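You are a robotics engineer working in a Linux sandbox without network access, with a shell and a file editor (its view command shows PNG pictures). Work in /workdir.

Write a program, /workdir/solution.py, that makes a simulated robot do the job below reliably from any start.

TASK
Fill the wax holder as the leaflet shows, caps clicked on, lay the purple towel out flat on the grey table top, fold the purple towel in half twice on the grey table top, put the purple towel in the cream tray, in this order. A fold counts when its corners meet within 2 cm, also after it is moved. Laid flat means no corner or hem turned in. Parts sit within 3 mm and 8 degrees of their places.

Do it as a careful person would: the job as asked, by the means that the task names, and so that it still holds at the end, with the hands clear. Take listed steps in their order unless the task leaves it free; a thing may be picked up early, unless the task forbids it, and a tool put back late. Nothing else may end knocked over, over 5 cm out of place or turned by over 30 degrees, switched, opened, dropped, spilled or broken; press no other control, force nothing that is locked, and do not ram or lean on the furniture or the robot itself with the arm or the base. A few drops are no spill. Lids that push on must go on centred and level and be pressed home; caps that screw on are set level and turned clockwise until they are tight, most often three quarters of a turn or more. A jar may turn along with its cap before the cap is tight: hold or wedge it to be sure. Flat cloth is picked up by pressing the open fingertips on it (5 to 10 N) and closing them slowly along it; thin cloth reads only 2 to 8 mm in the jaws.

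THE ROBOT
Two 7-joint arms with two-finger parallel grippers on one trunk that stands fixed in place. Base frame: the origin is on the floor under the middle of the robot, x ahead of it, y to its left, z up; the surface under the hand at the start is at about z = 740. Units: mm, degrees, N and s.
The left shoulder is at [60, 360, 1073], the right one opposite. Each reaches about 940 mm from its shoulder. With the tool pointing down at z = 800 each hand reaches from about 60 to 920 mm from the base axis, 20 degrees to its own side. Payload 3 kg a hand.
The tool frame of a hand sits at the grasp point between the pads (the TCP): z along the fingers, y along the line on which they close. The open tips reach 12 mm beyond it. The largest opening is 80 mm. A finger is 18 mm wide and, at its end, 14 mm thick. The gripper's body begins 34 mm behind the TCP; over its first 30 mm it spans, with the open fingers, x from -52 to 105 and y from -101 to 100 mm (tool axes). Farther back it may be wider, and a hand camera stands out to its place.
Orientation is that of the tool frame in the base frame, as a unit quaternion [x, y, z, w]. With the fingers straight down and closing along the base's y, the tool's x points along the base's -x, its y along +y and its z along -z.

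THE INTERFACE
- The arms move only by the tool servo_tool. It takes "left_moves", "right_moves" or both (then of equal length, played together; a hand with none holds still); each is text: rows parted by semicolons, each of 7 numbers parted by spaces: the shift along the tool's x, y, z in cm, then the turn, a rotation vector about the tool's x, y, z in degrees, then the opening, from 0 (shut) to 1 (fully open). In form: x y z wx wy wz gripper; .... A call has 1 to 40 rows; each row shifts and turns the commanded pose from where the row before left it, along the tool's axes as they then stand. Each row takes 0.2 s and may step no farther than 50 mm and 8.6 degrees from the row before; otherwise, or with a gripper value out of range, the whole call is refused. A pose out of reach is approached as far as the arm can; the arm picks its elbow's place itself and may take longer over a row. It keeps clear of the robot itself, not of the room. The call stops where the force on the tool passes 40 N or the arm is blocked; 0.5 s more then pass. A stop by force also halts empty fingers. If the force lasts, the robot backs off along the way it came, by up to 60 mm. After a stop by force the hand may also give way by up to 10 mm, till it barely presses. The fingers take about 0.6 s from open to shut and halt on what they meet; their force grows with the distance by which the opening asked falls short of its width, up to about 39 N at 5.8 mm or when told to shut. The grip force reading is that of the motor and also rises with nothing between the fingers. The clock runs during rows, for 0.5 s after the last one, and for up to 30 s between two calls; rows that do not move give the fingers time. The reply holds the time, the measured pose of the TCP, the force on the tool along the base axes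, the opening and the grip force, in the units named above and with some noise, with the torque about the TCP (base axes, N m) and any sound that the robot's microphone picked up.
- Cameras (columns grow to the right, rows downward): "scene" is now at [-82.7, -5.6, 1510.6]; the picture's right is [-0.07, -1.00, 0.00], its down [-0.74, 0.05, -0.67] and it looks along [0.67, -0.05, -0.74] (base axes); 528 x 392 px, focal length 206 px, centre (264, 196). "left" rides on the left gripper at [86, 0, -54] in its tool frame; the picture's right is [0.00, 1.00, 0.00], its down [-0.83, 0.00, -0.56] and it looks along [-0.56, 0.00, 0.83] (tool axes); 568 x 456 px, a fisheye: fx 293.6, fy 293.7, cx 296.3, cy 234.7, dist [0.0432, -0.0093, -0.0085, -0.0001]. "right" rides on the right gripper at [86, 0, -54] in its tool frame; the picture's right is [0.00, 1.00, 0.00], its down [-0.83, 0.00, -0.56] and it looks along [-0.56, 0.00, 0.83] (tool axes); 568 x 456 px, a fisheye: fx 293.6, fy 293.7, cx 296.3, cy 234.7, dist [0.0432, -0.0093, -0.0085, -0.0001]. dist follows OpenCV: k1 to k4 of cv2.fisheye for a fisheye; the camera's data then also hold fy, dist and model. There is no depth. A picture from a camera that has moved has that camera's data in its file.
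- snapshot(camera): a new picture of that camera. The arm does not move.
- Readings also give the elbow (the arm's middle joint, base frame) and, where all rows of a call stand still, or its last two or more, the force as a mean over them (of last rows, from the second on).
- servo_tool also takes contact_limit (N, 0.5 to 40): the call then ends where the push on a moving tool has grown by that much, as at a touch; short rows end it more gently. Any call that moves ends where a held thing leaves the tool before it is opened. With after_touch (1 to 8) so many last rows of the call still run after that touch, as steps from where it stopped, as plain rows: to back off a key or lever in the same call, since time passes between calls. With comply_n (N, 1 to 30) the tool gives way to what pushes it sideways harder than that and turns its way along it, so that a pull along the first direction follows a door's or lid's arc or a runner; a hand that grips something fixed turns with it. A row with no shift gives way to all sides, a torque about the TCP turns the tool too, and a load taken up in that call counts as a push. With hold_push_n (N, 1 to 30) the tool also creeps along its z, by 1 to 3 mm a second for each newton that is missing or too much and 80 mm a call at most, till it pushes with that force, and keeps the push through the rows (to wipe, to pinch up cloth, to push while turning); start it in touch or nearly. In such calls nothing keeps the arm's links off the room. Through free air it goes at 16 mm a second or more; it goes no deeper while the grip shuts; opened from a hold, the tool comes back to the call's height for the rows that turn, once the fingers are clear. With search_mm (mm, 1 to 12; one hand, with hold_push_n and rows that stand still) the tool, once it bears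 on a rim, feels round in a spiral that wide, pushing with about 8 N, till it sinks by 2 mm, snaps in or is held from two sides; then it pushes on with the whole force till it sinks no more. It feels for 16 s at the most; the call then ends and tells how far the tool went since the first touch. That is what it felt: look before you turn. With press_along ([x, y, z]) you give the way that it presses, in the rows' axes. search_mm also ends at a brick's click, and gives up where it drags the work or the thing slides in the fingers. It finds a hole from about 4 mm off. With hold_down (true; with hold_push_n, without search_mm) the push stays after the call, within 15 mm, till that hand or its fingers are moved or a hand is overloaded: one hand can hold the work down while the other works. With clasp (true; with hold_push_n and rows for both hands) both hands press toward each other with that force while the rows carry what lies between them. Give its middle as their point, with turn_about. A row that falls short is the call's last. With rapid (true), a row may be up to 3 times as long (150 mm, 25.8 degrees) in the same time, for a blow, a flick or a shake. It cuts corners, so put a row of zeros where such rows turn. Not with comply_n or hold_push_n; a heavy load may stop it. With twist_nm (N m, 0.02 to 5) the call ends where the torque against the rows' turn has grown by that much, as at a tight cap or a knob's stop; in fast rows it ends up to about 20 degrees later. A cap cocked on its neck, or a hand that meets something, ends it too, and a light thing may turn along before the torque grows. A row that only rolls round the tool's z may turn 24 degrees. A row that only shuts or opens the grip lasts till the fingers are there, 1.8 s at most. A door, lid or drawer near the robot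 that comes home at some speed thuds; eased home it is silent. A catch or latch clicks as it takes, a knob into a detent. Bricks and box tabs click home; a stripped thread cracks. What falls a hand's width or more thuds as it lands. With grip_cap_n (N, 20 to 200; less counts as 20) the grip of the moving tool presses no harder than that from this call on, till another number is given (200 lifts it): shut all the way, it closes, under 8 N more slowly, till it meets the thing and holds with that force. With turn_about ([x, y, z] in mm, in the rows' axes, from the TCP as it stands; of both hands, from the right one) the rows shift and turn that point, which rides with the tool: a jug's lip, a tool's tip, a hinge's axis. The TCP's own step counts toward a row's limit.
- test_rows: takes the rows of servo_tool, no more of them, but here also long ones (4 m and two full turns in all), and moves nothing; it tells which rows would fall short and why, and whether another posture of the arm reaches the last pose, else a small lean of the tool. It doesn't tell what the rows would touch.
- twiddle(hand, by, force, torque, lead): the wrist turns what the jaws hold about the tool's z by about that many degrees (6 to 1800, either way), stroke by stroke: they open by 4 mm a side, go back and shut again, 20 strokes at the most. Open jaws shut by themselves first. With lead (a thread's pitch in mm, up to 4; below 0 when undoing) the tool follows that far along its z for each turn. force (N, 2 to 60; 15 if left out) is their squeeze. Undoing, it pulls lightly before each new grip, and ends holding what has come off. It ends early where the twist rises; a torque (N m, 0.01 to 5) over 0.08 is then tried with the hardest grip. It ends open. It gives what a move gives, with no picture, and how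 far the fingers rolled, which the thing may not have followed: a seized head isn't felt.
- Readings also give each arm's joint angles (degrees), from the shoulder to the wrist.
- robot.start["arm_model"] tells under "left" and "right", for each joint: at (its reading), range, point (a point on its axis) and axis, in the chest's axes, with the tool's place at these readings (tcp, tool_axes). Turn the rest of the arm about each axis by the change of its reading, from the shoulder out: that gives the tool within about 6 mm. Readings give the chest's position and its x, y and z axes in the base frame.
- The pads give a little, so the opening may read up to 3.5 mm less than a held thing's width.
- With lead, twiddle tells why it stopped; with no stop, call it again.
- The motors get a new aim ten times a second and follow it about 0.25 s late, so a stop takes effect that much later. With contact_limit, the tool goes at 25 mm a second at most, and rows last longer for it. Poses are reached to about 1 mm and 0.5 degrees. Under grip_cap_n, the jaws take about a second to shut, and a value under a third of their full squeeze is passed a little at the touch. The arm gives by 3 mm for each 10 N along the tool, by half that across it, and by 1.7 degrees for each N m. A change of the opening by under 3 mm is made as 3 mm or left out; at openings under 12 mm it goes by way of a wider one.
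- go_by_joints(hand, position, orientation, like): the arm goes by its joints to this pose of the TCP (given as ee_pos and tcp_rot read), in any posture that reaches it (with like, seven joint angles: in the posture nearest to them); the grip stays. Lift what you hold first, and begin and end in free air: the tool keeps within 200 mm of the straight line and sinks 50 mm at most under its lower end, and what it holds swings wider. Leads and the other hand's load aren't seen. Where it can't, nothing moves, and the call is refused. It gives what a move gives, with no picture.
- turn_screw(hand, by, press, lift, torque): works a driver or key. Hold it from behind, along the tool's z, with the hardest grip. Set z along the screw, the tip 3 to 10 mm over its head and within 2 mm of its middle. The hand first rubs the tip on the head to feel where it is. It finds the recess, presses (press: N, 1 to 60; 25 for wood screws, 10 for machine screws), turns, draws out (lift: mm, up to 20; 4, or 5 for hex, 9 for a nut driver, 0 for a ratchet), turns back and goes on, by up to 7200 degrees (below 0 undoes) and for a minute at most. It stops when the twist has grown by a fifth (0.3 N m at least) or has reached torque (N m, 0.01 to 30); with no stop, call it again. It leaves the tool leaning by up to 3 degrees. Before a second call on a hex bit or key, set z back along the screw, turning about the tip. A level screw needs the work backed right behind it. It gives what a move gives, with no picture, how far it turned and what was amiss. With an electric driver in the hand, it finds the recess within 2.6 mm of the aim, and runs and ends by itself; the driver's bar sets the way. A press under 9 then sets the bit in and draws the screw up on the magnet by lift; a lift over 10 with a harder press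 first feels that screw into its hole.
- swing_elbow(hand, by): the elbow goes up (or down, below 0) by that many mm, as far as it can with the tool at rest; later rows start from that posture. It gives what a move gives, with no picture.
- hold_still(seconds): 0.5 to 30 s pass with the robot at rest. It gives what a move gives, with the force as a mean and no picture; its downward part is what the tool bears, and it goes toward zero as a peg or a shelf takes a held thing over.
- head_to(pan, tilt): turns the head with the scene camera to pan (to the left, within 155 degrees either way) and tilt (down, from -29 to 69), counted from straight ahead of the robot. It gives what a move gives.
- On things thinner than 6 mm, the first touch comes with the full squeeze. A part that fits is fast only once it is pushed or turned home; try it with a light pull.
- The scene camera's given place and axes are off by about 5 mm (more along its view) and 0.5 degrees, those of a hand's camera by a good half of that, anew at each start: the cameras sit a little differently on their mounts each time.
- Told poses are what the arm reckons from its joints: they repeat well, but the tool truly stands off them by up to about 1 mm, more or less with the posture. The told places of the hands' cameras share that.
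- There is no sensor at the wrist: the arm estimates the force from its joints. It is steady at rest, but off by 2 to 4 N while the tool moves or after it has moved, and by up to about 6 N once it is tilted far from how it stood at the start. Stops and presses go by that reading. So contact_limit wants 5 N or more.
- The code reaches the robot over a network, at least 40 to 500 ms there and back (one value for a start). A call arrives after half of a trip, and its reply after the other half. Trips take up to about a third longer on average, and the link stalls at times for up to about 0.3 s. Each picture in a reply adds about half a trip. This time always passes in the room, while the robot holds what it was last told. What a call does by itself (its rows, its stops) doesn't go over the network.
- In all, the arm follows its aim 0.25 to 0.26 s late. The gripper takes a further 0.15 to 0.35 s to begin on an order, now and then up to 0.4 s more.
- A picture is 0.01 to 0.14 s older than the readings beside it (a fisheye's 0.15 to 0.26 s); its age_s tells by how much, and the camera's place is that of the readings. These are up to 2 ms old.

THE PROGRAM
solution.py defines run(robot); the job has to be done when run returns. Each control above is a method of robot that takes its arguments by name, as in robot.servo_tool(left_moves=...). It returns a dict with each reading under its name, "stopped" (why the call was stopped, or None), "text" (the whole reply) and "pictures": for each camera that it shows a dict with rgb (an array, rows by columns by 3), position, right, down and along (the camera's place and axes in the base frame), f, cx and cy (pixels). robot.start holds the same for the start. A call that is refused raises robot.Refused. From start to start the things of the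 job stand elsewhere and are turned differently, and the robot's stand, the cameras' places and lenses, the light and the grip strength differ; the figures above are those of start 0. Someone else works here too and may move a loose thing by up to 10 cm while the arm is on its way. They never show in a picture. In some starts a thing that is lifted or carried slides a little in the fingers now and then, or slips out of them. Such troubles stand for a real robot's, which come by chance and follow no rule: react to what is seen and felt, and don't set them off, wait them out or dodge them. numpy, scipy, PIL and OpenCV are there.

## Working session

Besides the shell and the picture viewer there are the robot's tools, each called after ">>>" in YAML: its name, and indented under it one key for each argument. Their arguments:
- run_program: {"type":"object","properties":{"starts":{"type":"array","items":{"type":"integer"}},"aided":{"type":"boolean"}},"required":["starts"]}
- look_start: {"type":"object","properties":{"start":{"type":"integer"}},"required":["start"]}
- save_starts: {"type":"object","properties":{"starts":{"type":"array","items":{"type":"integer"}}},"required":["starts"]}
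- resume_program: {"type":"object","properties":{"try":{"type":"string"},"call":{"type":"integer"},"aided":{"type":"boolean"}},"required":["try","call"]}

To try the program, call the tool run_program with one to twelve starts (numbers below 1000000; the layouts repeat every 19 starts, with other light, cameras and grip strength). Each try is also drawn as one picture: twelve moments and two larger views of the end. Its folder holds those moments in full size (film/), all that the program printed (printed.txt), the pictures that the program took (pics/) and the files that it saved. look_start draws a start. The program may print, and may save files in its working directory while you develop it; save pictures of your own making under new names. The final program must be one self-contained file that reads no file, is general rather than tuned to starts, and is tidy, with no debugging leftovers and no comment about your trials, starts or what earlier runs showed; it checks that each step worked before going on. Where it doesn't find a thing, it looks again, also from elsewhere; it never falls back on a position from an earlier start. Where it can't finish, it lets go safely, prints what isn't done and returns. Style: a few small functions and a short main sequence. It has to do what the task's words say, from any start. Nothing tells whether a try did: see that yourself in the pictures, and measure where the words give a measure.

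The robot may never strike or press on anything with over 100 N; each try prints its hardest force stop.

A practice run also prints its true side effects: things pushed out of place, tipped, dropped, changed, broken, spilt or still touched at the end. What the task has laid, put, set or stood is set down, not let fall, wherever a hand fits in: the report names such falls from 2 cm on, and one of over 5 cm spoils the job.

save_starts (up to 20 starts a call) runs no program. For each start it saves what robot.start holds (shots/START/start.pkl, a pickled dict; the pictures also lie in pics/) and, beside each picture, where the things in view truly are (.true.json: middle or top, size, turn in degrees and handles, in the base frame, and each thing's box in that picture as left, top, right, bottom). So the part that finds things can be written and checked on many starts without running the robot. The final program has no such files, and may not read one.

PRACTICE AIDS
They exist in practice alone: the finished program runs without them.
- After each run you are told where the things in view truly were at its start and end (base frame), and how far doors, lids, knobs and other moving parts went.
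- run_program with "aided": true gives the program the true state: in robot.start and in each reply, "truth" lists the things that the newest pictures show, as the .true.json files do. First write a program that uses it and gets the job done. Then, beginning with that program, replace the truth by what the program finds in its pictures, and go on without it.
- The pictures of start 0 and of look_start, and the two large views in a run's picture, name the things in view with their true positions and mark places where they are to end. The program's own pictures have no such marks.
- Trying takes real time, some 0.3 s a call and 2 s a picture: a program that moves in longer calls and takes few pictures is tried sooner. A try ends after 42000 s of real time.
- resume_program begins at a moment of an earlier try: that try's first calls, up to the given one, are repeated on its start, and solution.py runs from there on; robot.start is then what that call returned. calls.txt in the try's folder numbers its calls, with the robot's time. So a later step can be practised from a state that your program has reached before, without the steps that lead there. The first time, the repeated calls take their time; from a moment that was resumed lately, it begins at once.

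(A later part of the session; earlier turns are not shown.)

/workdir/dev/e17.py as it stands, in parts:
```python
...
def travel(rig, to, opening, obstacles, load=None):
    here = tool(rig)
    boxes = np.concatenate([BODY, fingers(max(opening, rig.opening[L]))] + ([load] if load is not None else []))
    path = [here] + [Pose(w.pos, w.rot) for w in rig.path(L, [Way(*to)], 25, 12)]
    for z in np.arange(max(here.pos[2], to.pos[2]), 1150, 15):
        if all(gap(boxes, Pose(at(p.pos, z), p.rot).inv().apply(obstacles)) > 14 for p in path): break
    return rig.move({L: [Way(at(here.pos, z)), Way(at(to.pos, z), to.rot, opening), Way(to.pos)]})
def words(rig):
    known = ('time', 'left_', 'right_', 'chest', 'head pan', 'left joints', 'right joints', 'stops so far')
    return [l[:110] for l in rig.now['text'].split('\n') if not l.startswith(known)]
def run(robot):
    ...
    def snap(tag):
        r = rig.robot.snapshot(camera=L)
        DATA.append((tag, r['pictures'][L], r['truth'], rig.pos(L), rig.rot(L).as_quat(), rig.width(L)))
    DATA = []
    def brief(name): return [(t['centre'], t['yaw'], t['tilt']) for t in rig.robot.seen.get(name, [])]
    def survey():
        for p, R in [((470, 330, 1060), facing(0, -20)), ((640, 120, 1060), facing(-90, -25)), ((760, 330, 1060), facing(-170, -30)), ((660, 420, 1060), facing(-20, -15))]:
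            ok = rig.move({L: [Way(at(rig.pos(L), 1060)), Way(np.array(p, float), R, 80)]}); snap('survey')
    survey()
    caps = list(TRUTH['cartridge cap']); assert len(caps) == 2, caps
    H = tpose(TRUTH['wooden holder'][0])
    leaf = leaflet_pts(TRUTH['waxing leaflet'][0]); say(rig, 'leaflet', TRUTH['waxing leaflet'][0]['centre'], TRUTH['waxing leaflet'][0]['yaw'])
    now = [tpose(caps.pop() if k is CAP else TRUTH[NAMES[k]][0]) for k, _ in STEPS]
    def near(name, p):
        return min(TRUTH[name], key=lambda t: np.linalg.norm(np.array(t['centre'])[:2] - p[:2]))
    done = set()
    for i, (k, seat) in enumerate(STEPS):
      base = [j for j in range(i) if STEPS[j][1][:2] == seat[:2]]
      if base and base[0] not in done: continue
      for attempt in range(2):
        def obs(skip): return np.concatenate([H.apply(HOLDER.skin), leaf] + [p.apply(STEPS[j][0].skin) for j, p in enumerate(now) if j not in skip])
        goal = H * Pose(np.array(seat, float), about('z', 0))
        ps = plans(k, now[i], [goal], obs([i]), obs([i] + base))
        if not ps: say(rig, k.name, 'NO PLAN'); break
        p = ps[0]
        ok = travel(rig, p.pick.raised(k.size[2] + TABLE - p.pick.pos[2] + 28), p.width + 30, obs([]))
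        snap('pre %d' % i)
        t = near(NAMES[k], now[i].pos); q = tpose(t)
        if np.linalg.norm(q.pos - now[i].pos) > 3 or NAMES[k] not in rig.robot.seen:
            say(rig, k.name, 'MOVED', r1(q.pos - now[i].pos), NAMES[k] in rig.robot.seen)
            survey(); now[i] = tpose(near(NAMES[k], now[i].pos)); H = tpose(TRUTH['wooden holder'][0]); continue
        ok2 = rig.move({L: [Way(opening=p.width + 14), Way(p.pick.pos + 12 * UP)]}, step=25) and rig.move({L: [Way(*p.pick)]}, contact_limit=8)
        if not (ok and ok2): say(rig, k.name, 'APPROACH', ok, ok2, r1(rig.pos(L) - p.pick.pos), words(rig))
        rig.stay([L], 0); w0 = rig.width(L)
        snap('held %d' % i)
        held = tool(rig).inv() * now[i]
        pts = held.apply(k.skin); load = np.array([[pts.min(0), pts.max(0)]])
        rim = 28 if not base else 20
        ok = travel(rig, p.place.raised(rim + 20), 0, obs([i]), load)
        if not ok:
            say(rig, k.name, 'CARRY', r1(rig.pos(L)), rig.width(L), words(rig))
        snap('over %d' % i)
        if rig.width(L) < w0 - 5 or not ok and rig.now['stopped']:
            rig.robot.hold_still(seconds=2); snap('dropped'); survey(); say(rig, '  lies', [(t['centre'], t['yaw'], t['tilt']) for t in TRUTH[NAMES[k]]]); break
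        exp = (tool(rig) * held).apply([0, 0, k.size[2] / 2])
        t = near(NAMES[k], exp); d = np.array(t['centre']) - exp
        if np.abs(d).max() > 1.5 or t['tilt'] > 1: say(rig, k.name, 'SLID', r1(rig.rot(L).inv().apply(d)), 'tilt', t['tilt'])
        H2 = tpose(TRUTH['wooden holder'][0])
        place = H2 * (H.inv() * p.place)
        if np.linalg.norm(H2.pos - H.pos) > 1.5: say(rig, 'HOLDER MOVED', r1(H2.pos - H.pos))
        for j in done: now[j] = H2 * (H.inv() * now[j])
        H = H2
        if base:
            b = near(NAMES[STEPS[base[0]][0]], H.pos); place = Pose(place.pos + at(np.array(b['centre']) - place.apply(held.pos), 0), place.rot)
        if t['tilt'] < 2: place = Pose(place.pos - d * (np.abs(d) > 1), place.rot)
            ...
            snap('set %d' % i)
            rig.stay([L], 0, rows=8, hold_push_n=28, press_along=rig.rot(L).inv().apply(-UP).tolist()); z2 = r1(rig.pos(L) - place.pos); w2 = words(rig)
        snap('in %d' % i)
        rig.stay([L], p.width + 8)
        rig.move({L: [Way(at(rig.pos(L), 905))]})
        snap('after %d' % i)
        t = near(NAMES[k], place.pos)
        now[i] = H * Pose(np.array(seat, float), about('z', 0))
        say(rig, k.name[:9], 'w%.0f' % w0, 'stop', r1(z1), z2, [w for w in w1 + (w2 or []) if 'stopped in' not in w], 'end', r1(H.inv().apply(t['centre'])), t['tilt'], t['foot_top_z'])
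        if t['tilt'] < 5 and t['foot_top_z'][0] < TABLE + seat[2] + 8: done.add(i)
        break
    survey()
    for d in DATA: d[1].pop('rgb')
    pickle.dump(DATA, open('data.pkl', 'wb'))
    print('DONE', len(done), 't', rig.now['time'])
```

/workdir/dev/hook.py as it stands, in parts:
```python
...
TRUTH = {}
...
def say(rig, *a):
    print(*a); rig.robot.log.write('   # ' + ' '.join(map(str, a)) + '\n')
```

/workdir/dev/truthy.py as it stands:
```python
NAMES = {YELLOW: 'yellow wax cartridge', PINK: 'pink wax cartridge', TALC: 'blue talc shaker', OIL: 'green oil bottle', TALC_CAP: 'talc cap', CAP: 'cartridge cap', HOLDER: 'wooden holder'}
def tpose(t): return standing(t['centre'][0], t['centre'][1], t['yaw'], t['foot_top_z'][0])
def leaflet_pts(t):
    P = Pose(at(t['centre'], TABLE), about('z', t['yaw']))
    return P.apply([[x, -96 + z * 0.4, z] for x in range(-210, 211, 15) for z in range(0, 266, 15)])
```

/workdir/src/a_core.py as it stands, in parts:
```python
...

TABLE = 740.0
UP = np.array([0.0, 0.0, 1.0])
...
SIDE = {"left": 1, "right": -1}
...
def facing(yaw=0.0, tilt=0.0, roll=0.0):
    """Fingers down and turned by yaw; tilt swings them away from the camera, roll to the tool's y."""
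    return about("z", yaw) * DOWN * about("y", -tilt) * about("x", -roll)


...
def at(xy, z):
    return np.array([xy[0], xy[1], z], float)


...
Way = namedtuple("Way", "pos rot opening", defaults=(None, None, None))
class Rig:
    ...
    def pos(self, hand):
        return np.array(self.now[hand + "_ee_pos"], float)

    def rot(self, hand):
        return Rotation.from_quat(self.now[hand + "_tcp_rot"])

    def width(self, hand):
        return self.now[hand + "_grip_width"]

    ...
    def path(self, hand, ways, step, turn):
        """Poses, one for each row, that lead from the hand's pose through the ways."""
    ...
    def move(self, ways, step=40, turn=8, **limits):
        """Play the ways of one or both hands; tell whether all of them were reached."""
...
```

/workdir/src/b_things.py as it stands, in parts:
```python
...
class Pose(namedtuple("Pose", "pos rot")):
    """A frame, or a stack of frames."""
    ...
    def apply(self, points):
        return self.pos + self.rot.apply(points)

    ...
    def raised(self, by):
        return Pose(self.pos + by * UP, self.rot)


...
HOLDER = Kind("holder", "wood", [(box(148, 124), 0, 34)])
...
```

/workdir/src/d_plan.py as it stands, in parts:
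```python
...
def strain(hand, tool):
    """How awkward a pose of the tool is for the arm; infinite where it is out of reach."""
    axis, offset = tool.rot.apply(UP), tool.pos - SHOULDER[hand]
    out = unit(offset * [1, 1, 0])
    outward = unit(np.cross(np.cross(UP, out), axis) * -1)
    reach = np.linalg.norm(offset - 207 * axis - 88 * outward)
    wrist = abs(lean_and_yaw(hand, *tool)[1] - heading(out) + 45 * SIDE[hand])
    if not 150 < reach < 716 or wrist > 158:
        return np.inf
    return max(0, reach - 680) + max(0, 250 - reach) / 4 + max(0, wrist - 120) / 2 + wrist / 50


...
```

View /workdir/dev/a.png

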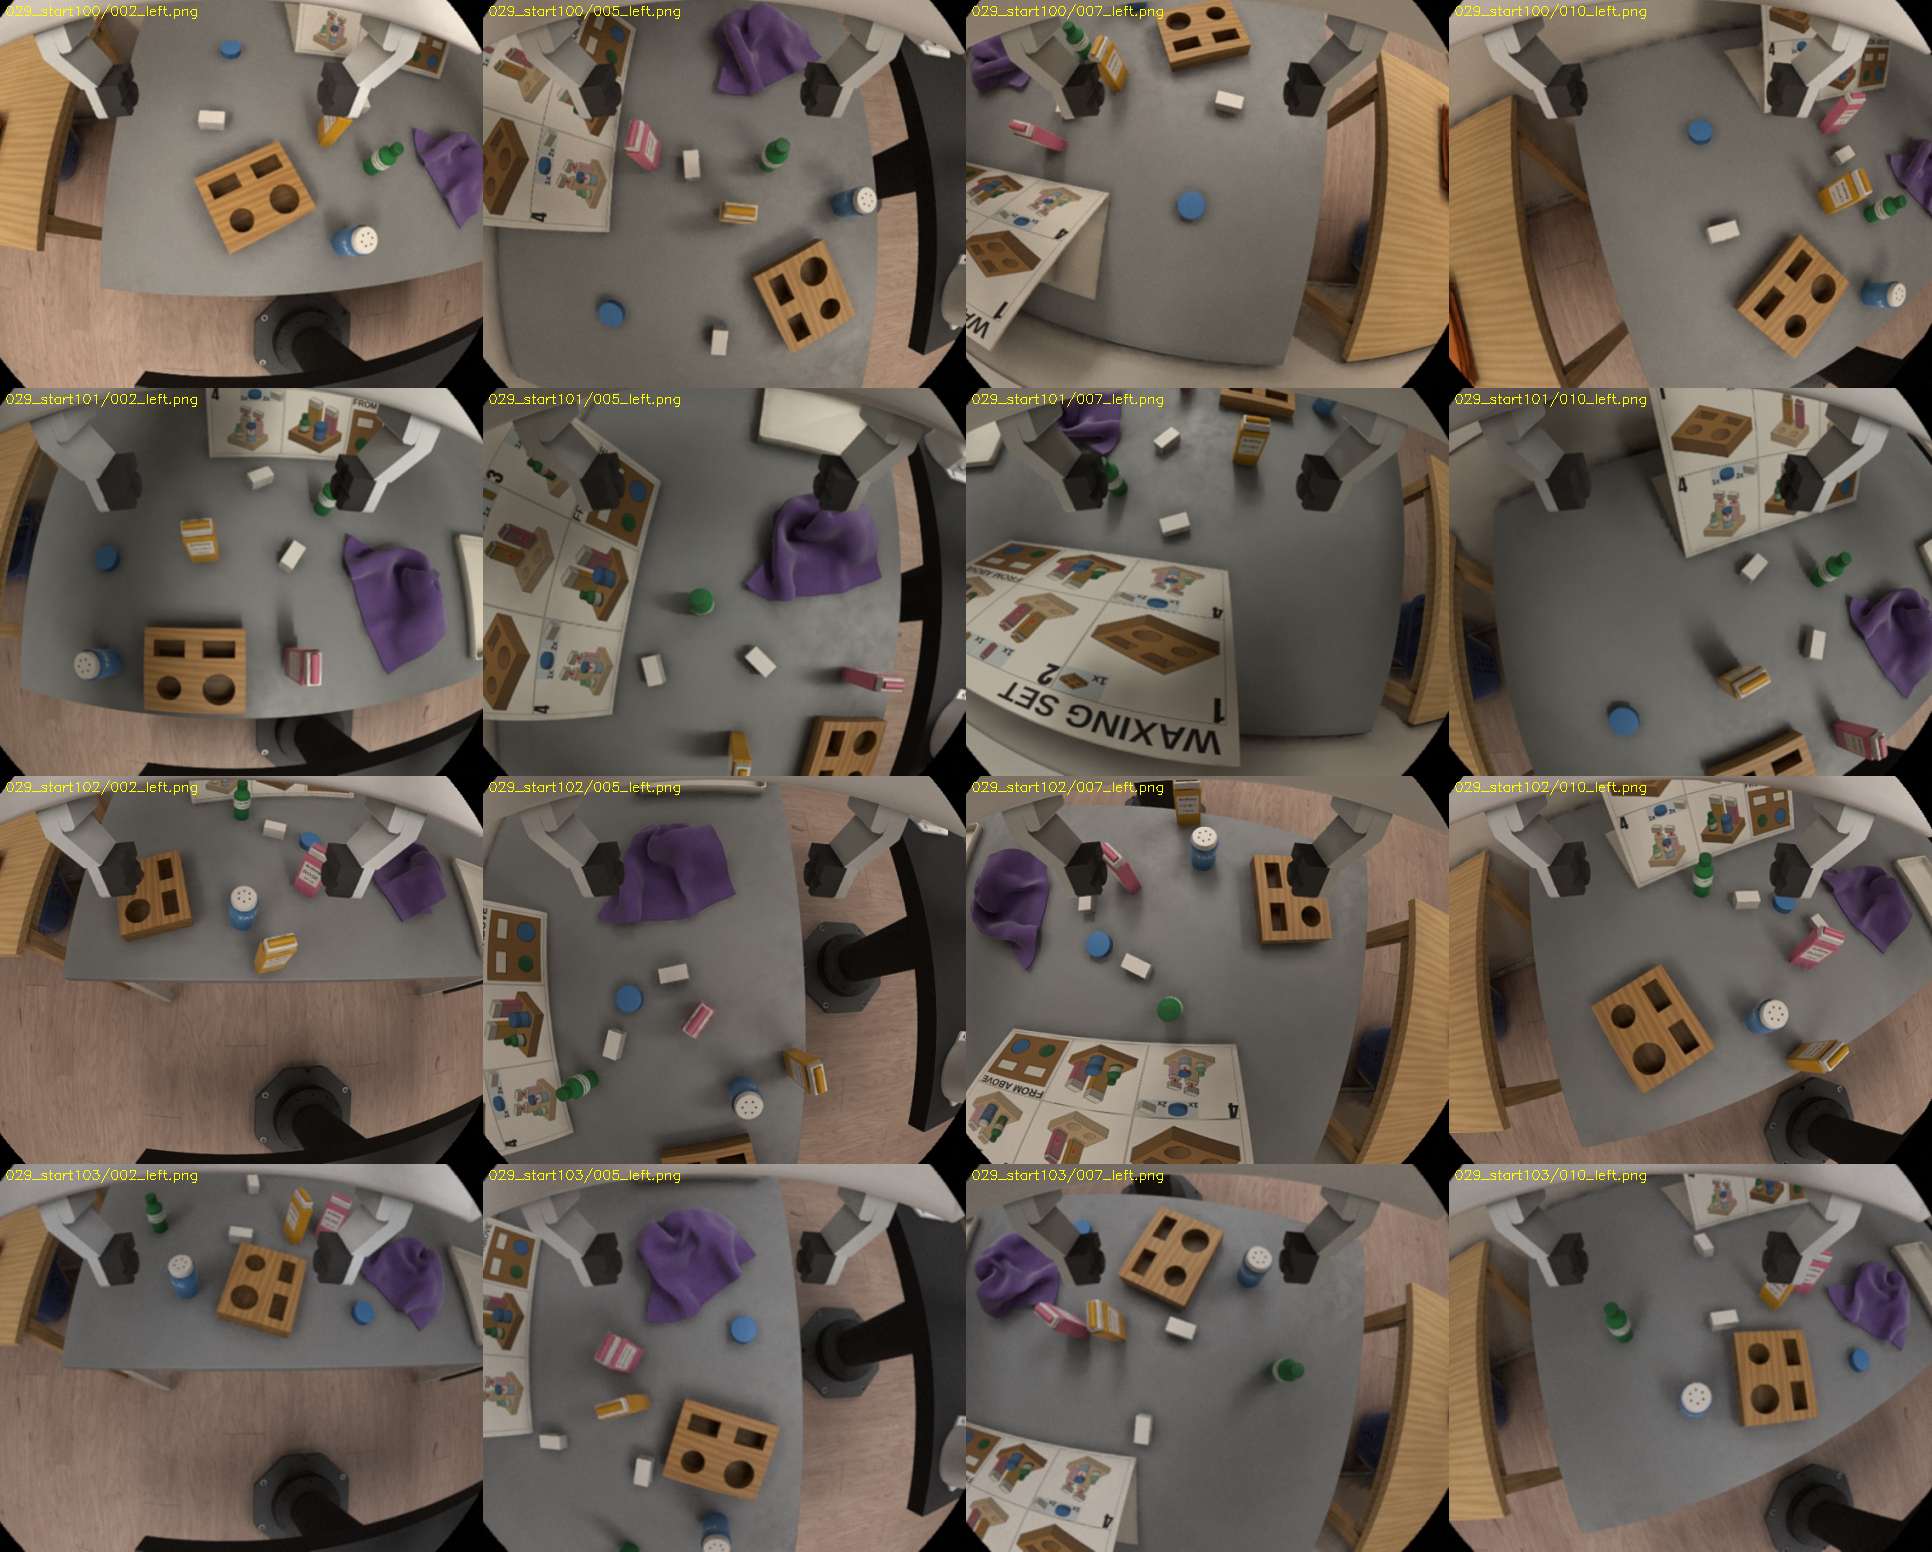

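```bash
cd /workdir && grep -v snapshot runs/029_start101/log.txt | cut -c1-130 | sed -n 1,28p; echo; grep -v snapshot runs/029_start100/log.txt | cut -c1-130 | awk 'NR%5==0'
```

```text
1 servo_tool {} | l n4 [469.6,330.2,1060.7] F[0.1,1.3,-0.7] w79.9/0.0 j[0,-11,3,130,2,81,3] t1.4 []
3 servo_tool {} | l n17 [618.6,146.6,1059.4] F[-0.4,1.0,-1.3] w79.9/0.1 j[147,-50,-95,94,-60,104,-23] t7.9 ['left hand out of reac
5 servo_tool {} | l n17 [760.4,330.1,1060.4] F[0.4,-2.1,0.3] w79.9/0.1 j[118,-68,-86,104,-92,70,-123] t12.6 []
7 servo_tool {} | l n26 [660.0,419.7,1060.2] F[0.4,-0.2,-1.1] w79.9/0.1 j[119,-54,-94,90,-52,101,6] t18.8 []
   # leaflet [859.0, 170.0, 873.0] -88.0
9 servo_tool {} | l n16 [548.2,376.9,887.7] F[-0.9,0.0,0.0] w52.9/0.0 j[95,-75,-91,133,-79,79,-38] t23.3 []
11 servo_tool {} | l n3 [551.0,377.0,845.1] F[-1.0,0.0,0.9] w37.0/0.1 j[96,-76,-97,132,-84,76,-37] t25.3 []
12 servo_tool {'contact_limit': 8} | l n1 [549.6,377.3,833.1] F[-0.3,0.1,2.2] w37.0/0.0 j[97,-76,-98,132,-85,75,-37] t26.5 []
13 servo_tool {} | l n1 [549.6,377.4,833.2] F[-0.2,0.1,2.3] w22.9/44.3 j[97,-76,-98,132,-85,75,-37] t27.9 []
15 servo_tool {} | l n7 [397.7,423.0,887.4] F[0.1,0.3,-1.4] w22.9/43.9 j[63,-76,-85,159,-81,80,-49] t30.3 []
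17 servo_tool {} | l n1 [398.1,422.6,870.4] F[-0.6,0.5,1.2] w22.9/43.8 j[63,-76,-89,159,-84,77,-48] t31.5 []
19 servo_tool {'contact_limit': 6} | l n1 [398.2,422.2,839.4] F[-1.0,-0.3,1.6] w22.9/44.4 j[65,-76,-95,158,-89,75,-47] t34.1 ["sto
21 servo_tool {} | l n1 [397.9,423.5,839.4] F[-1.0,-0.6,0.5] w31.1/0.2 j[65,-76,-95,158,-89,75,-48] t35.8 []
22 servo_tool {} | l n2 [398.3,423.3,905.4] F[-1.4,1.4,-1.9] w31.1/0.0 j[62,-76,-82,159,-77,80,-50] t36.9 []
   # yellow ca w23 stop [0.2,-0.8,0.4] None [] end [-37.0,32.0,66.0] 0 [746.0, 866.0]
24 servo_tool {} | l n14 [375.7,238.9,886.7] F[0.3,0.2,1.0] w52.9/0.1 j[91,-59,-83,160,-72,64,68] t40.8 []
26 servo_tool {} | l n3 [375.8,238.7,851.2] F[-0.5,0.9,0.9] w37.0/0.0 j[96,-58,-91,160,-79,60,71] t42.9 []
27 servo_tool {'contact_limit': 8} | l n1 [375.7,238.8,839.1] F[0.1,-0.4,1.0] w37.0/0.1 j[97,-57,-94,160,-81,58,72] t44.1 []
28 servo_tool {} | l n1 [375.7,238.8,839.2] F[0.1,-0.5,0.9] w22.6/44.0 j[97,-57,-94,160,-81,58,72] t45.4 []
30 servo_tool {} | l n15 [399.1,350.9,893.6] F[-1.7,-1.0,-1.8] w22.6/44.4 j[73,-72,-83,160,-77,75,-38] t49.5 []
32 servo_tool {} | l n1 [398.0,350.8,876.6] F[-0.2,1.1,0.4] w22.6/43.9 j[74,-72,-87,160,-81,74,-37] t50.7 []
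34 servo_tool {'contact_limit': 6} | l n1 [398.1,350.7,845.3] F[-0.8,0.5,1.9] w22.6/44.5 j[76,-71,-93,160,-86,71,-36] t53.4 ["stop
36 servo_tool {} | l n1 [398.1,350.7,845.3] F[-0.7,0.4,1.4] w30.7/0.0 j[76,-71,-93,160,-86,71,-36] t54.8 []
37 servo_tool {} | l n2 [397.8,350.9,905.0] F[-0.9,1.4,-0.8] w30.7/0.1 j[72,-72,-81,160,-75,76,-39] t55.9 []
   # pink cart w23 stop [0.1,-0.3,0.3] None [] end [37.0,33.0,66.0] 0 [746.0, 866.0]
39 servo_tool {} | l n12 [366.3,533.4,848.5] F[-0.2,0.5,1.8] w74.4/0.1 j[40,-57,-101,160,-72,38,-40] t60.4 []
41 servo_tool {} | l n3 [367.6,534.4,812.1] F[0.1,-0.4,2.0] w58.1/0.0 j[46,-56,-110,158,-79,34,-37] t62.5 []
42 servo_tool {'contact_limit': 8} | l n1 [366.9,533.3,800.0] F[-0.6,-0.4,2.6] w58.1/0.0 j[49,-56,-113,157,-82,33,-35] t63.6 []

   # leaflet [907.0, -22.0, 873.0] -90.0
15 servo_tool {} | l n11 [504.6,337.7,887.5] F[-0.7,0.1,-0.5] w23.1/23.0 j[-7,2,9,148,-1,30,-60] t27.1 []
   # yellow ca w23 stop [0.4,-0.2,-0.6] None [] end [-35.6,31.8,66.0] 0 [746.0, 866.0]
30 servo_tool {} | l n11 [536.4,273.0,892.9] F[-0.6,0.0,0.3] w22.8/22.9 j[-2,7,12,140,-3,33,-52] t44.0 []
   # pink cart w23 stop [-0.0,-0.6,0.1] None [] end [35.5,31.7,66.0] 0 [746.0, 866.0]
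45 servo_tool {} | l n24 [482.6,246.6,853.6] F[0.4,1.2,2.2] w43.8/22.9 j[-93,-16,114,158,-4,2,53] t64.3 []
   # talc shak w44 stop [-0.5,-0.3,0.1] None [] end [35.1,-26.0,46.0] 0 [746.0, 827.0]
60 servo_tool {} | l n15 [451.4,311.9,881.6] F[0.0,-0.7,1.3] w19.6/23.1 j[-115,10,117,160,-23,21,19] t83.3 []
67 servo_tool {} | l n2 [452.2,311.3,904.9] F[1.0,0.7,0.3] w29.7/0.0 j[-116,18,117,158,-34,29,27] t89.6 []
73 servo_tool {} | l n1 [808.5,327.9,757.6] F[0.9,-0.7,2.4] w43.0/22.9 j[-26,70,41,72,-45,52,-33] t98.5 []
83 servo_tool {} | l n1 [484.3,247.0,828.3] F[-1.2,0.8,1.2] w52.1/0.0 j[-31,16,41,148,-40,23,102] t111.0 []
89 servo_tool {'contact_limit': 8} | l n1 [628.6,360.0,756.0] F[-0.2,1.7,2.5] w37.1/0.2 j[-44,48,42,117,-55,38,-60] t120.7 []
98 servo_tool {'hold_push_n': 28, 'press_along': [-0.0004177297288654243, -0.004451120125278945, 0.9999900064658167]} | l n8 [505.
105 servo_tool {} | l n3 [674.5,78.3,769.1] F[-0.2,0.9,2.5] w37.1/0.0 j[-11,59,42,92,-49,50,-34] t138.7 []
113 servo_tool {'contact_limit': 6} | l n1 [536.6,272.2,874.3] F[-0.6,0.3,2.0] w23.1/22.9 j[-52,19,59,139,-30,34,-32] t146.9 ["sto
120 servo_tool {} | l n16 [469.5,330.6,1060.1] F[-0.9,0.8,0.6] w80.1/0.1 j[-70,-30,66,128,23,87,-18] t156.9 []
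```

```bash
cd /workdir && cat >> src/a_core.py <<'E'

    def can(self, hand, ways):
        """Whether the arm could follow the ways from its present posture."""
        rows = self.rows(hand, self.path(hand, ways, 400, 60))
        try:
            return "fall short" not in self.robot.test_rows(**{hand + "_moves": rows})["text"]
        except self.robot.Refused:
            return False

    def unwind(self, hand):
        """Bring an empty arm whose elbow has wandered back into its plain posture."""
        if abs(self.now[hand + "_joint angles"][2]) < 35:
            return
        home = Way(np.array([520.0, 360 * SIDE[hand], HIGH]), facing())
        self.move({hand: [Way(at(self.pos(hand), HIGH)), home]})
        try:
            self.now = self.robot.go_by_joints(hand=hand, position=home.pos.tolist(),
                                               orientation=home.rot.as_quat().tolist(), like=PLAIN_POSTURE)
        except self.robot.Refused:
            pass
E
sed -i 's/^TABLE = 740.0$/TABLE = 740.0\nHIGH = 1060.0  # the fingers clear all that stands on the table/' src/a_core.py
sed -i 's/^SHOULDER = .*$/&\nPLAIN_POSTURE = [0, 0, 0, 130, 0, 55, 0]/' src/a_core.py
sed -i 's/if not 150 < reach < 716 or wrist > 158:/if not 165 < reach < 716 or wrist > 158:/; s/max(0, 250 - reach) \/ 4/max(0, 250 - reach) \/ 2/' src/d_plan.py
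python3 - <<'E'
p='/workdir/dev/e17.py'; s=open(p).read()
s=s.replace("""    def survey():
        for p, R in [((470, 330, 1060), facing(0, -20)), ((640, 120, 1060), facing(-90, -25)), ((760, 330, 1060), facing(-170, -30)), ((660, 420, 1060), facing(-20, -15))]:
            ok = rig.move({L: [Way(at(rig.pos(L), 1060)), Way(np.array(p, float), R, 80)]}); snap('survey')
    survey()
""","""    def survey():
        rig.unwind(L)
        for p, R in [((540, 330, 1060), facing(0, -15)), ((720, 380, 1060), facing(0, -10)), ((680, 200, 1060), facing(-90, -15)), ((700, 300, 1060), facing(-170, -20))]:
            ok = rig.move({L: [Way(at(rig.pos(L), 1060)), Way(np.array(p, float), R, 80)]}); snap('survey')
            if not ok: say(rig, 'SURVEY', p, words(rig))
    rig.move({'right': [Way(np.array([500., -480, 1060]))]})
    survey()
""")
s=s.replace("leaf = leaflet_pts(TRUTH['waxing leaflet'][0]); say(rig, 'leaflet', TRUTH['waxing leaflet'][0]['centre'], TRUTH['waxing leaflet'][0]['yaw'])",
"""if 'waxing leaflet' not in TRUTH:
        rig.move({L: [Way(np.array([700., 150, 1060]), facing(0, 15))]}); snap('leaflet')
    leaf = leaflet_pts(TRUTH['waxing leaflet'][0])
    for yaw in (-120, -10):
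        R = facing(yaw, 0); q = at(H.pos, 890) + R.apply([10, 0, 0]); q[0] = max(q[0], 400)
        travel(rig, Pose(q, R), 80, np.concatenate([leaf, H.apply(HOLDER.skin)])); snap('calib')""")
s=s.replace("""        p = ps[0]
""","""        rig.unwind(L)
        for n, p in enumerate(ps[:8]):
            if rig.can(L, [Way(at(rig.pos(L), 920)), Way(*p.pick.raised(70)), Way(*p.pick), Way(*p.pick.raised(110)), Way(*p.place.raised(90)), Way(*p.place), Way(*p.place.raised(70))]): break
        else: say(rig, k.name, 'NO REACH'); break
        if n: say(rig, k.name, 'plan', n)
""")
s=s.replace("""        if rig.width(L) < w0 - 5 or not ok and rig.now['stopped']:""","""        if not ok and not rig.now['stopped']: return
        if rig.width(L) < w0 - 5 or not ok and rig.now['stopped']:""")
s=s.replace("if np.abs(d).max() > 1.5 or t['tilt'] > 1","if np.abs(d).max() > 2.6 or t['tilt'] > 1")
s=s.replace("""say(rig, k.name[:9], 'w%.0f' % w0,""","""if t['tilt'] > 1 or abs(t['foot_top_z'][0] - TABLE - seat[2]) > 2 or base and 'snap' not in str(w1 + w2): say(rig, k.name[:9], 'w%.0f' % w0,""")
s=s.replace("print('DONE', len(done), 't', rig.now['time'])","print('DONE', len(done), 't', rig.now['time'], 'grip', g0)").replace("w0 = rig.width(L)","w0 = rig.width(L); g0 = rig.now['left_gripper_force']")
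s=s.replace("    survey()\n    for d in DATA: d[1].pop('rgb')\n    pickle.dump(DATA, open('data.pkl', 'wb'))\n","    survey()\n")
s=s.replace("DATA.append((tag, r['pictures'][L], r['truth'], rig.pos(L), rig.rot(L).as_quat(), rig.width(L)))","DATA.append((tag, r['pictures'][L], r['truth'], rig.pos(L), rig.rot(L).as_quat(), rig.width(L))); pickle.dump(DATA[-1], open('d%03d.pkl' % len(DATA), 'wb'))")
open(p,'w').write(s)
E
cat src/a_core.py src/b_things.py src/d_plan.py dev/hook.py dev/truthy.py dev/e17.py > solution.py; python3 -m pyflakes solution.py 2>/dev/null | head; df -h /workdir | tail -1
```

```text
/dev/vda        252G  1.7G   80G   3% /
```

>>> run_program:
  starts: [101,103,104,105,106,107,108,109]
  aided: true

```text
start 101: the program ran to its end; ended at 164 s after 117 calls; force stops 3, the hardest at 198 N; side effects: none; picture: runs/030_start101/film.png
truly, at the start (base frame, mm): wooden holder middle [366.0, 387.0, 757.0], turned -90.0 degrees; yellow wax cartridge middle [550.0, 377.0, 800.0], turned 96.0 degrees; pink wax cartridge middle [376.0, 239.0, 800.0], turned 179.0 degrees; green oil bottle middle [644.0, 166.0, 788.0], turned 165.0 degrees; blue talc shaker middle [367.0, 534.0, 780.0], turned 45.0 degrees; cartridge cap middle [543.0, 235.0, 753.0], turned -35.0 degrees; cartridge cap middle [698.0, 281.0, 753.0], turned 116.0 degrees; talc cap middle [543.0, 552.0, 748.0], turned 67.0 degrees; purple towel middle [467.0, 20.0, 770.0], its own corners [[388.0, -28.0, 743.0], [499.0, 10.0, 744.0], [585.0, 123.0, 756.0], [338.0, 65.0, 746.0]], 26% lying open; grey table top top [660.0, 50.0, 740.0], turned -90.0 degrees; cream tray inside top [465.0, -285.0, 744.0], turned -90.0 degrees; cream tray middle [465.0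, -285.0, 754.0], turned -90.0 degrees
truly, at the end (base frame, mm): wooden holder middle [366.0, 388.0, 757.0], turned -90.0 degrees; yellow wax cartridge middle [484.0, 169.0, 754.0], turned -121.0 degrees; pink wax cartridge middle [398.0, 353.0, 806.0], turned 90.0 degrees; green oil bottle middle [341.0, 423.0, 794.0], turned -165.0 degrees; blue talc shaker middle [367.0, 534.0, 780.0], turned 45.0 degrees; cartridge cap middle [543.0, 234.0, 753.0], turned -35.0 degrees; cartridge cap middle [438.0, 196.0, 752.0], turned -121.0 degrees; talc cap middle [543.0, 552.0, 748.0], turned 67.0 degrees; purple towel middle [468.0, 20.0, 769.0], its own corners [[388.0, -28.0, 743.0], [499.0, 10.0, 743.0], [593.0, 116.0, 758.0], [338.0, 65.0, 746.0]], 26% lying open; grey table top top [660.0, 50.0, 740.0], turned -90.0 degrees; cream tray inside top [465.0, -285.0, 744.0], turned -90.0 degrees; waxing leaflet middle [859.0, 170.0, 873.0], turned -88.0 degrees; cream tray middle [465.0, -285.0, 754.0], turned -90.0 degrees
talc shaker NO REACH
cartridge w44 stop [-0.3,-0.0,10.5] [0.9,-0.2,-1.2] ['heard: snap'] end [-34.0,33.0,150.0] 1 [876.0, 903.0]
cartridge cap APPROACH False False [5.2,-1.3,102.7] ['stopped in row 3 (left hand): the force on the tool passed its limit at 49 N (the readings are from after the ']
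cartridge cap CARRY [397.5,351.5,958.1] 44.0 ['stopped in row 14 (left hand): the force on the tool passed its limit at 64 N (the readings are from after the']
  lies [([543.0, 234.0, 753.0], -35.0, 0), ([438.0, 196.0, 752.0], -121.0, 92)]
DONE 3 t 164.1 grip 44.2

start 103: the program crashed; ended at 18 s after 11 calls; force stops 0; side effects: none; picture: runs/030_start103/film.png
truly, at the start (base frame, mm): wooden holder middle [625.0, 268.0, 757.0], turned 163.0 degrees; yellow wax cartridge middle [762.0, 199.0, 800.0], turned 17.0 degrees; pink wax cartridge middle [770.0, 124.0, 800.0], turned 64.0 degrees; green oil bottle middle [787.0, 475.0, 788.0], turned -71.0 degrees; blue talc shaker middle [633.0, 405.0, 780.0], turned 47.0 degrees; cartridge cap middle [747.0, 306.0, 753.0], turned 80.0 degrees; cartridge cap middle [918.0, 272.0, 753.0], turned 3.0 degrees; talc cap middle [586.0, 77.0, 748.0], turned 122.0 degrees; purple towel middle [681.0, -72.0, 769.0], its own corners [[637.0, -151.0, 743.0], [716.0, -71.0, 743.0], [747.0, 61.0, 754.0], [556.0, -68.0, 744.0]], 25% lying open; grey table top top [860.0, -50.0, 740.0], turned -90.0 degrees; cream tray inside top [665.0, -385.0, 744.0], turned -90.0 degrees; cream tray middle [665.0, -385.0, 754.0], turned -90.0 degrees
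truly, at the end (base frame, mm): wooden holder middle [625.0, 268.0, 757.0], turned 163.0 degrees; yellow wax cartridge middle [762.0, 199.0, 800.0], turned 17.0 degrees; pink wax cartridge middle [770.0, 124.0, 800.0], turned 64.0 degrees; green oil bottle middle [787.0, 475.0, 788.0], turned -71.0 degrees; blue talc shaker middle [633.0, 405.0, 780.0], turned 47.0 degrees; cartridge cap middle [747.0, 306.0, 753.0], turned 80.0 degrees; cartridge cap middle [918.0, 272.0, 753.0], turned 3.0 degrees; talc cap middle [586.0, 77.0, 748.0], turned 122.0 degrees; purple towel middle [681.0, -72.0, 769.0], its own corners [[637.0, -151.0, 743.0], [716.0, -71.0, 743.0], [747.0, 61.0, 754.0], [556.0, -68.0, 744.0]], 25% lying open; grey table top top [860.0, -50.0, 740.0], turned -90.0 degrees; cream tray inside top [665.0, -385.0, 744.0], turned -90.0 degrees; cream tray middle [665.0, -385.0, 754.0], turned -90.0 degrees
Traceback (most recent call last):
  File "solution.py", line 372, in run
    leaf = leaflet_pts(TRUTH['waxing leaflet'][0])
                       ~~~~~^^^^^^^^^^^^^^^^^^
KeyError: 'waxing leaflet'

start 104: the program ran to its end; ended at 225 s after 142 calls; force stops 0; side effects: none; picture: runs/030_start104/film.png
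truly, at the start (base frame, mm): wooden holder middle [532.0, 317.0, 757.0], turned -85.0 degrees; yellow wax cartridge middle [759.0, 289.0, 800.0], turned 142.0 degrees; pink wax cartridge middle [768.0, 413.0, 800.0], turned 97.0 degrees; green oil bottle middle [670.0, 381.0, 788.0], turned -42.0 degrees; blue talc shaker middle [837.0, 435.0, 780.0], turned 13.0 degrees; cartridge cap middle [742.0, 218.0, 753.0], turned 90.0 degrees; cartridge cap middle [592.0, 473.0, 753.0], turned 45.0 degrees; talc cap middle [677.0, 279.0, 748.0], turned 131.0 degrees; purple towel middle [645.0, -55.0, 768.0], its own corners [[603.0, -133.0, 743.0], [667.0, -35.0, 744.0], [689.0, 87.0, 756.0], [513.0, -77.0, 743.0]], 25% lying open; grey table top top [810.0, 0.0, 740.0], turned -90.0 degrees; cream tray inside top [615.0, -335.0, 744.0], turned -90.0 degrees
truly, at the end (base frame, mm): wooden holder middle [533.0, 316.0, 757.0], turned -85.0 degrees; yellow wax cartridge middle [562.0, 355.0, 806.0], turned 95.0 degrees; pink wax cartridge middle [569.0, 283.0, 806.0], turned 95.0 degrees; green oil bottle middle [504.0, 351.0, 794.0], turned 65.0 degrees; blue talc shaker middle [510.0, 277.0, 786.0], turned 50.0 degrees; cartridge cap middle [569.0, 283.0, 859.0], turned 95.0 degrees; cartridge cap middle [582.0, 475.0, 753.0], turned 48.0 degrees; talc cap middle [510.0, 277.0, 825.0], turned -25.0 degrees; purple towel middle [645.0, -55.0, 768.0], its own corners [[603.0, -133.0, 743.0], [667.0, -35.0, 744.0], [689.0, 87.0, 756.0], [513.0, -77.0, 743.0]], 25% lying open; grey table top top [810.0, 0.0, 740.0], turned -90.0 degrees; cream tray inside top [615.0, -335.0, 744.0], turned -90.0 degrees; cream tray middle [615.0, -335.0, 754.0], turned -90.0 degrees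; waxing leaflet middle [998.0, 105.0, 873.0], turned -81.0 degrees
cartridge cap CARRY [591.8,473.1,868.5] 0.0 ['stopped in row 4 (left hand): the held thing left the tool; the commanded pose is now the measured one']
  lies [([742.0, 218.0, 753.0], 90.0, 0), ([582.0, 475.0, 753.0], 48.0, 0)]
DONE 6 t 224.7 grip 39.0

start 105: the program ran to its end; ended at 142 s after 107 calls; force stops 0; side effects: none; picture: runs/030_start105/film.png
truly, at the start (base frame, mm): wooden holder middle [466.0, 228.0, 757.0], turned -91.0 degrees; yellow wax cartridge middle [664.0, 169.0, 800.0], turned 115.0 degrees; pink wax cartridge middle [787.0, -27.0, 800.0], turned 60.0 degrees; green oil bottle middle [708.0, 306.0, 788.0], turned 12.0 degrees; blue talc shaker middle [788.0, 180.0, 780.0], turned 107.0 degrees; cartridge cap middle [775.0, 341.0, 753.0], turned 7.0 degrees; cartridge cap middle [634.0, 371.0, 753.0], turned -155.0 degrees; talc cap middle [796.0, 106.0, 748.0], turned 49.0 degrees; purple towel middle [630.0, -112.0, 767.0], its own corners [[560.0, -167.0, 743.0], [664.0, -111.0, 743.0], [730.0, 3.0, 754.0], [501.0, -79.0, 743.0]], 25% lying open; grey table top top [760.0, -100.0, 740.0], turned -90.0 degrees; cream tray inside top [565.0, -435.0, 744.0], turned -90.0 degrees; cream tray middle [565.0, -435.0, 754.0], turned -90.0 degrees
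truly, at the end (base frame, mm): wooden holder middle [466.0, 228.0, 757.0], turned -91.0 degrees; yellow wax cartridge middle [500.0, 263.0, 806.0], turned 89.0 degrees; pink wax cartridge middle [787.0, -27.0, 800.0], turned 60.0 degrees; green oil bottle middle [439.0, 263.0, 794.0], turned 30.0 degrees; blue talc shaker middle [440.0, 190.0, 786.0], turned 44.0 degrees; cartridge cap middle [775.0, 341.0, 753.0], turned 7.0 degrees; cartridge cap middle [500.0, 263.0, 859.0], turned -91.0 degrees; talc cap middle [440.0, 190.0, 825.0], turned 120.0 degrees; purple towel middle [630.0, -112.0, 767.0], its own corners [[560.0, -167.0, 743.0], [664.0, -111.0, 743.0], [730.0, 3.0, 754.0], [501.0, -79.0, 743.0]], 25% lying open; grey table top top [760.0, -100.0, 740.0], turned -90.0 degrees; cream tray inside top [565.0, -435.0, 744.0], turned -90.0 degrees; cream tray middle [565.0, -435.0, 754.0], turned -90.0 degrees
pink cartridge NO PLAN
DONE 5 t 141.2 grip 41.0

start 106: the program ran to its end; ended at 175 s after 141 calls; force stops 0; side effects: none; picture: runs/030_start106/film.png
truly, at the start (base frame, mm): wooden holder middle [577.0, 380.0, 757.0], turned 74.0 degrees; yellow wax cartridge middle [858.0, 294.0, 800.0], turned -14.0 degrees; pink wax cartridge middle [631.0, 234.0, 800.0], turned 77.0 degrees; green oil bottle middle [624.0, 552.0, 788.0], turned 77.0 degrees; blue talc shaker middle [530.0, 541.0, 780.0], turned -76.0 degrees; cartridge cap middle [865.0, 204.0, 753.0], turned 161.0 degrees; cartridge cap middle [693.0, 381.0, 753.0], turned 105.0 degrees; talc cap middle [780.0, 394.0, 748.0], turned -166.0 degrees; purple towel middle [600.0, 13.0, 767.0], its own corners [[545.0, -63.0, 743.0], [637.0, 16.0,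 742.0], [686.0, 140.0, 756.0], [466.0, 31.0, 745.0]], 27% lying open; grey table top top [810.0, 50.0, 740.0], turned -90.0 degrees; cream tray inside top [615.0, -285.0, 744.0], turned -90.0 degrees; cream tray middle [615.0, -285.0, 754.0], turned -90.0 degrees
truly, at the end (base frame, mm): wooden holder middle [578.0, 380.0, 757.0], turned 74.0 degrees; yellow wax cartridge middle [536.0, 355.0, 806.0], turned -106.0 degrees; pink wax cartridge middle [558.0, 424.0, 806.0], turned 74.0 degrees; green oil bottle middle [592.0, 339.0, 794.0], turned 60.0 degrees; blue talc shaker middle [613.0, 408.0, 786.0], turned 149.0 degrees; cartridge cap middle [558.0, 424.0, 859.0], turned 74.0 degrees; cartridge cap middle [536.0, 355.0, 859.0], turned -106.0 degrees; talc cap middle [613.0, 408.0, 825.0], turned 164.0 degrees; purple towel middle [600.0, 13.0, 767.0], its own corners [[545.0, -63.0, 743.0], [637.0, 16.0, 742.0], [686.0, 140.0, 756.0], [466.0, 31.0, 745.0]], 27% lying open; grey table top top [810.0, 50.0, 740.0], turned -90.0 degrees; cream tray inside top [615.0, -285.0, 744.0], turned -90.0 degrees; cream tray middle [615.0, -285.0, 754.0], turned -90.0 degrees; waxing leaflet middle [1032.0, 148.0, 873.0], turned -84.0 degrees
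DONE 7 t 174.7 grip 36.4

start 107: the program ran to its end; ended at 195 s after 123 calls; force stops 0; side effects: none; picture: runs/030_start107/film.png
truly, at the start (base frame, mm): wooden holder middle [448.0, 165.0, 757.0], turned -1.0 degrees; yellow wax cartridge middle [567.0, 313.0, 800.0], turned -175.0 degrees; pink wax cartridge middle [760.0, 365.0, 800.0], turned -33.0 degrees; green oil bottle middle [639.0, 441.0, 788.0], turned -133.0 degrees; blue talc shaker middle [692.0, 276.0, 780.0], turned -173.0 degrees; cartridge cap middle [809.0, 297.0, 753.0], turned 166.0 degrees; cartridge cap middle [625.0, 125.0, 753.0], turned -76.0 degrees; talc cap middle [446.0, 298.0, 748.0], turned 98.0 degrees; purple towel middle [500.0, -66.0, 769.0], its own corners [[436.0, -130.0, 743.0], [536.0, -70.0, 744.0], [603.0, 44.0, 754.0], [366.0, -45.0, 743.0]], 27% lying open; grey table top top [660.0, -50.0, 740.0], turned -90.0 degrees; cream tray inside top [465.0, -385.0, 744.0], turned -90.0 degrees; cream tray middle [465.0, -385.0, 754.0], turned -90.0 degrees; waxing leaflet middle [808.0, 13.0, 873.0], turned -91.0 degrees
truly, at the end (base frame, mm): wooden holder middle [448.0, 165.0, 757.0], turned -1.0 degrees; yellow wax cartridge middle [414.0, 197.0, 806.0], turned 179.0 degrees; pink wax cartridge middle [485.0, 195.0, 806.0], turned 179.0 degrees; green oil bottle middle [412.0, 138.0, 794.0], turned 173.0 degrees; blue talc shaker middle [485.0, 137.0, 786.0], turned -91.0 degrees; cartridge cap middle [809.0, 297.0, 753.0], turned 166.0 degrees; cartridge cap middle [414.0, 197.0, 859.0], turned -1.0 degrees; talc cap middle [485.0, 137.0, 825.0], turned 100.0 degrees; purple towel middle [500.0, -66.0, 769.0], its own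 corners [[436.0, -130.0, 743.0], [536.0, -70.0, 744.0], [603.0, 44.0, 754.0], [366.0, -45.0, 743.0]], 27% lying open; grey table top top [660.0, -50.0, 740.0], turned -90.0 degrees; cream tray inside top [465.0, -385.0, 744.0], turned -90.0 degrees; cream tray middle [465.0, -385.0, 754.0], turned -90.0 degrees; waxing leaflet middle [808.0, 13.0, 873.0], turned -91.0 degrees
oil bottle SLID [0.4,-0.4,4.4] tilt 0
cartridge cap NO PLAN
DONE 6 t 194.7 grip 41.2

start 108: the program ran to its end; ended at 172 s after 139 calls; force stops 1, the hardest at 40 N; side effects: none; picture: runs/030_start108/film.png
truly, at the start (base frame, mm): wooden holder middle [492.0, 270.0, 757.0], turned -67.0 degrees; yellow wax cartridge middle [788.0, 397.0, 800.0], turned 38.0 degrees; pink wax cartridge middle [626.0, 200.0, 800.0], turned -89.0 degrees; green oil bottle middle [683.0, 386.0, 788.0], turned 30.0 degrees; blue talc shaker middle [759.0, 37.0, 780.0], turned -96.0 degrees; cartridge cap middle [618.0, 69.0, 753.0], turned 160.0 degrees; cartridge cap middle [684.0, 127.0, 753.0], turned -116.0 degrees; talc cap middle [700.0, 275.0, 748.0], turned 158.0 degrees; purple towel middle [587.0, -129.0, 770.0], its own corners [[518.0, -179.0, 743.0], [623.0, -124.0, 744.0], [696.0, -17.0, 757.0], [454.0, -90.0, 744.0]], 26% lying open; grey table top top [760.0, -100.0, 740.0], turned -90.0 degrees; cream tray inside top [565.0, -435.0, 744.0], turned -90.0 degrees; cream tray middle [565.0, -435.0, 754.0], turned -90.0 degrees
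truly, at the end (base frame, mm): wooden holder middle [492.0, 270.0, 757.0], turned -67.0 degrees; yellow wax cartridge middle [508.0, 316.0, 806.0], turned -67.0 degrees; pink wax cartridge middle [537.0, 250.0, 806.0], turned -67.0 degrees; green oil bottle middle [455.0, 294.0, 794.0], turned 67.0 degrees; blue talc shaker middle [483.0, 227.0, 786.0], turned -7.0 degrees; cartridge cap middle [537.0, 250.0, 859.0], turned 113.0 degrees; cartridge cap middle [508.0, 316.0, 859.0], turned -67.0 degrees; talc cap middle [483.0, 227.0, 825.0], turned -112.0 degrees; purple towel middle [587.0, -129.0, 770.0], its own corners [[518.0, -179.0, 743.0], [623.0, -124.0, 744.0], [696.0, -17.0, 757.0], [454.0, -90.0, 744.0]], 26% lying open; grey table top top [760.0, -100.0, 740.0], turned -90.0 degrees; cream tray inside top [565.0, -435.0, 744.0], turned -90.0 degrees; cream tray middle [565.0, -435.0, 754.0], turned -90.0 degrees; waxing leaflet middle [949.0, 44.0, 873.0], turned -89.0 degrees
DONE 7 t 171.5 grip 38.2

start 109: the program ran to its end; ended at 188 s after 124 calls; force stops 0; side effects: none; picture: runs/030_start109/film.png
truly, at the start (base frame, mm): wooden holder middle [586.0, 277.0, 757.0], turned 114.0 degrees; yellow wax cartridge middle [762.0, 263.0, 800.0], turned -47.0 degrees; pink wax cartridge middle [824.0, 201.0, 800.0], turned -55.0 degrees; green oil bottle middle [738.0, 435.0, 788.0], turned -162.0 degrees; blue talc shaker middle [825.0, 86.0, 780.0], turned 164.0 degrees; cartridge cap middle [727.0, 370.0, 753.0], turned -108.0 degrees; cartridge cap middle [829.0, 363.0, 753.0], turned 154.0 degrees; talc cap middle [831.0, 450.0, 748.0], turned -161.0 degrees; purple towel middle [686.0, -42.0, 771.0],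 its own corners [[611.0, -94.0, 743.0], [719.0, -42.0, 744.0], [796.0, 65.0, 756.0], [555.0, -4.0, 745.0]], 26% lying open; grey table top top [810.0, 0.0, 740.0], turned -90.0 degrees; cream tray inside top [615.0, -335.0, 744.0], turned -90.0 degrees; cream tray middle [615.0, -335.0, 754.0], turned -90.0 degrees
truly, at the end (base frame, mm): wooden holder middle [586.0, 277.0, 757.0], turned 114.0 degrees; yellow wax cartridge middle [573.0, 231.0, 806.0], turned -66.0 degrees; pink wax cartridge middle [543.0, 298.0, 806.0], turned -66.0 degrees; green oil bottle middle [625.0, 255.0, 794.0], turned 84.0 degrees; blue talc shaker middle [826.0, 150.0, 762.0], turned 179.0 degrees; cartridge cap middle [543.0, 298.0, 859.0], turned -66.0 degrees; cartridge cap middle [573.0, 231.0, 859.0], turned 114.0 degrees; talc cap middle [831.0, 450.0, 748.0], turned -161.0 degrees; purple towel middle [686.0, -42.0, 771.0], its own corners [[611.0, -94.0, 743.0], [719.0, -42.0, 744.0], [796.0, 65.0, 756.0], [555.0, -4.0, 745.0]], 26% lying open; grey table top top [810.0, 0.0, 740.0], turned -90.0 degrees; cream tray inside top [615.0, -335.0, 744.0], turned -90.0 degrees; cream tray middle [615.0, -335.0, 754.0], turned -90.0 degrees; waxing leaflet middle [1032.0, 132.0, 873.0], turned -98.0 degrees
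talc shaker CARRY [822.4,88.3,942.5] 0.0 ['stopped in row 5 (left hand): the held thing left the tool; the commanded pose is now the measured one']
  lies [([826.0, 150.0, 762.0], 179.0, 90)]
DONE 5 t 187.5 grip 36.3
```

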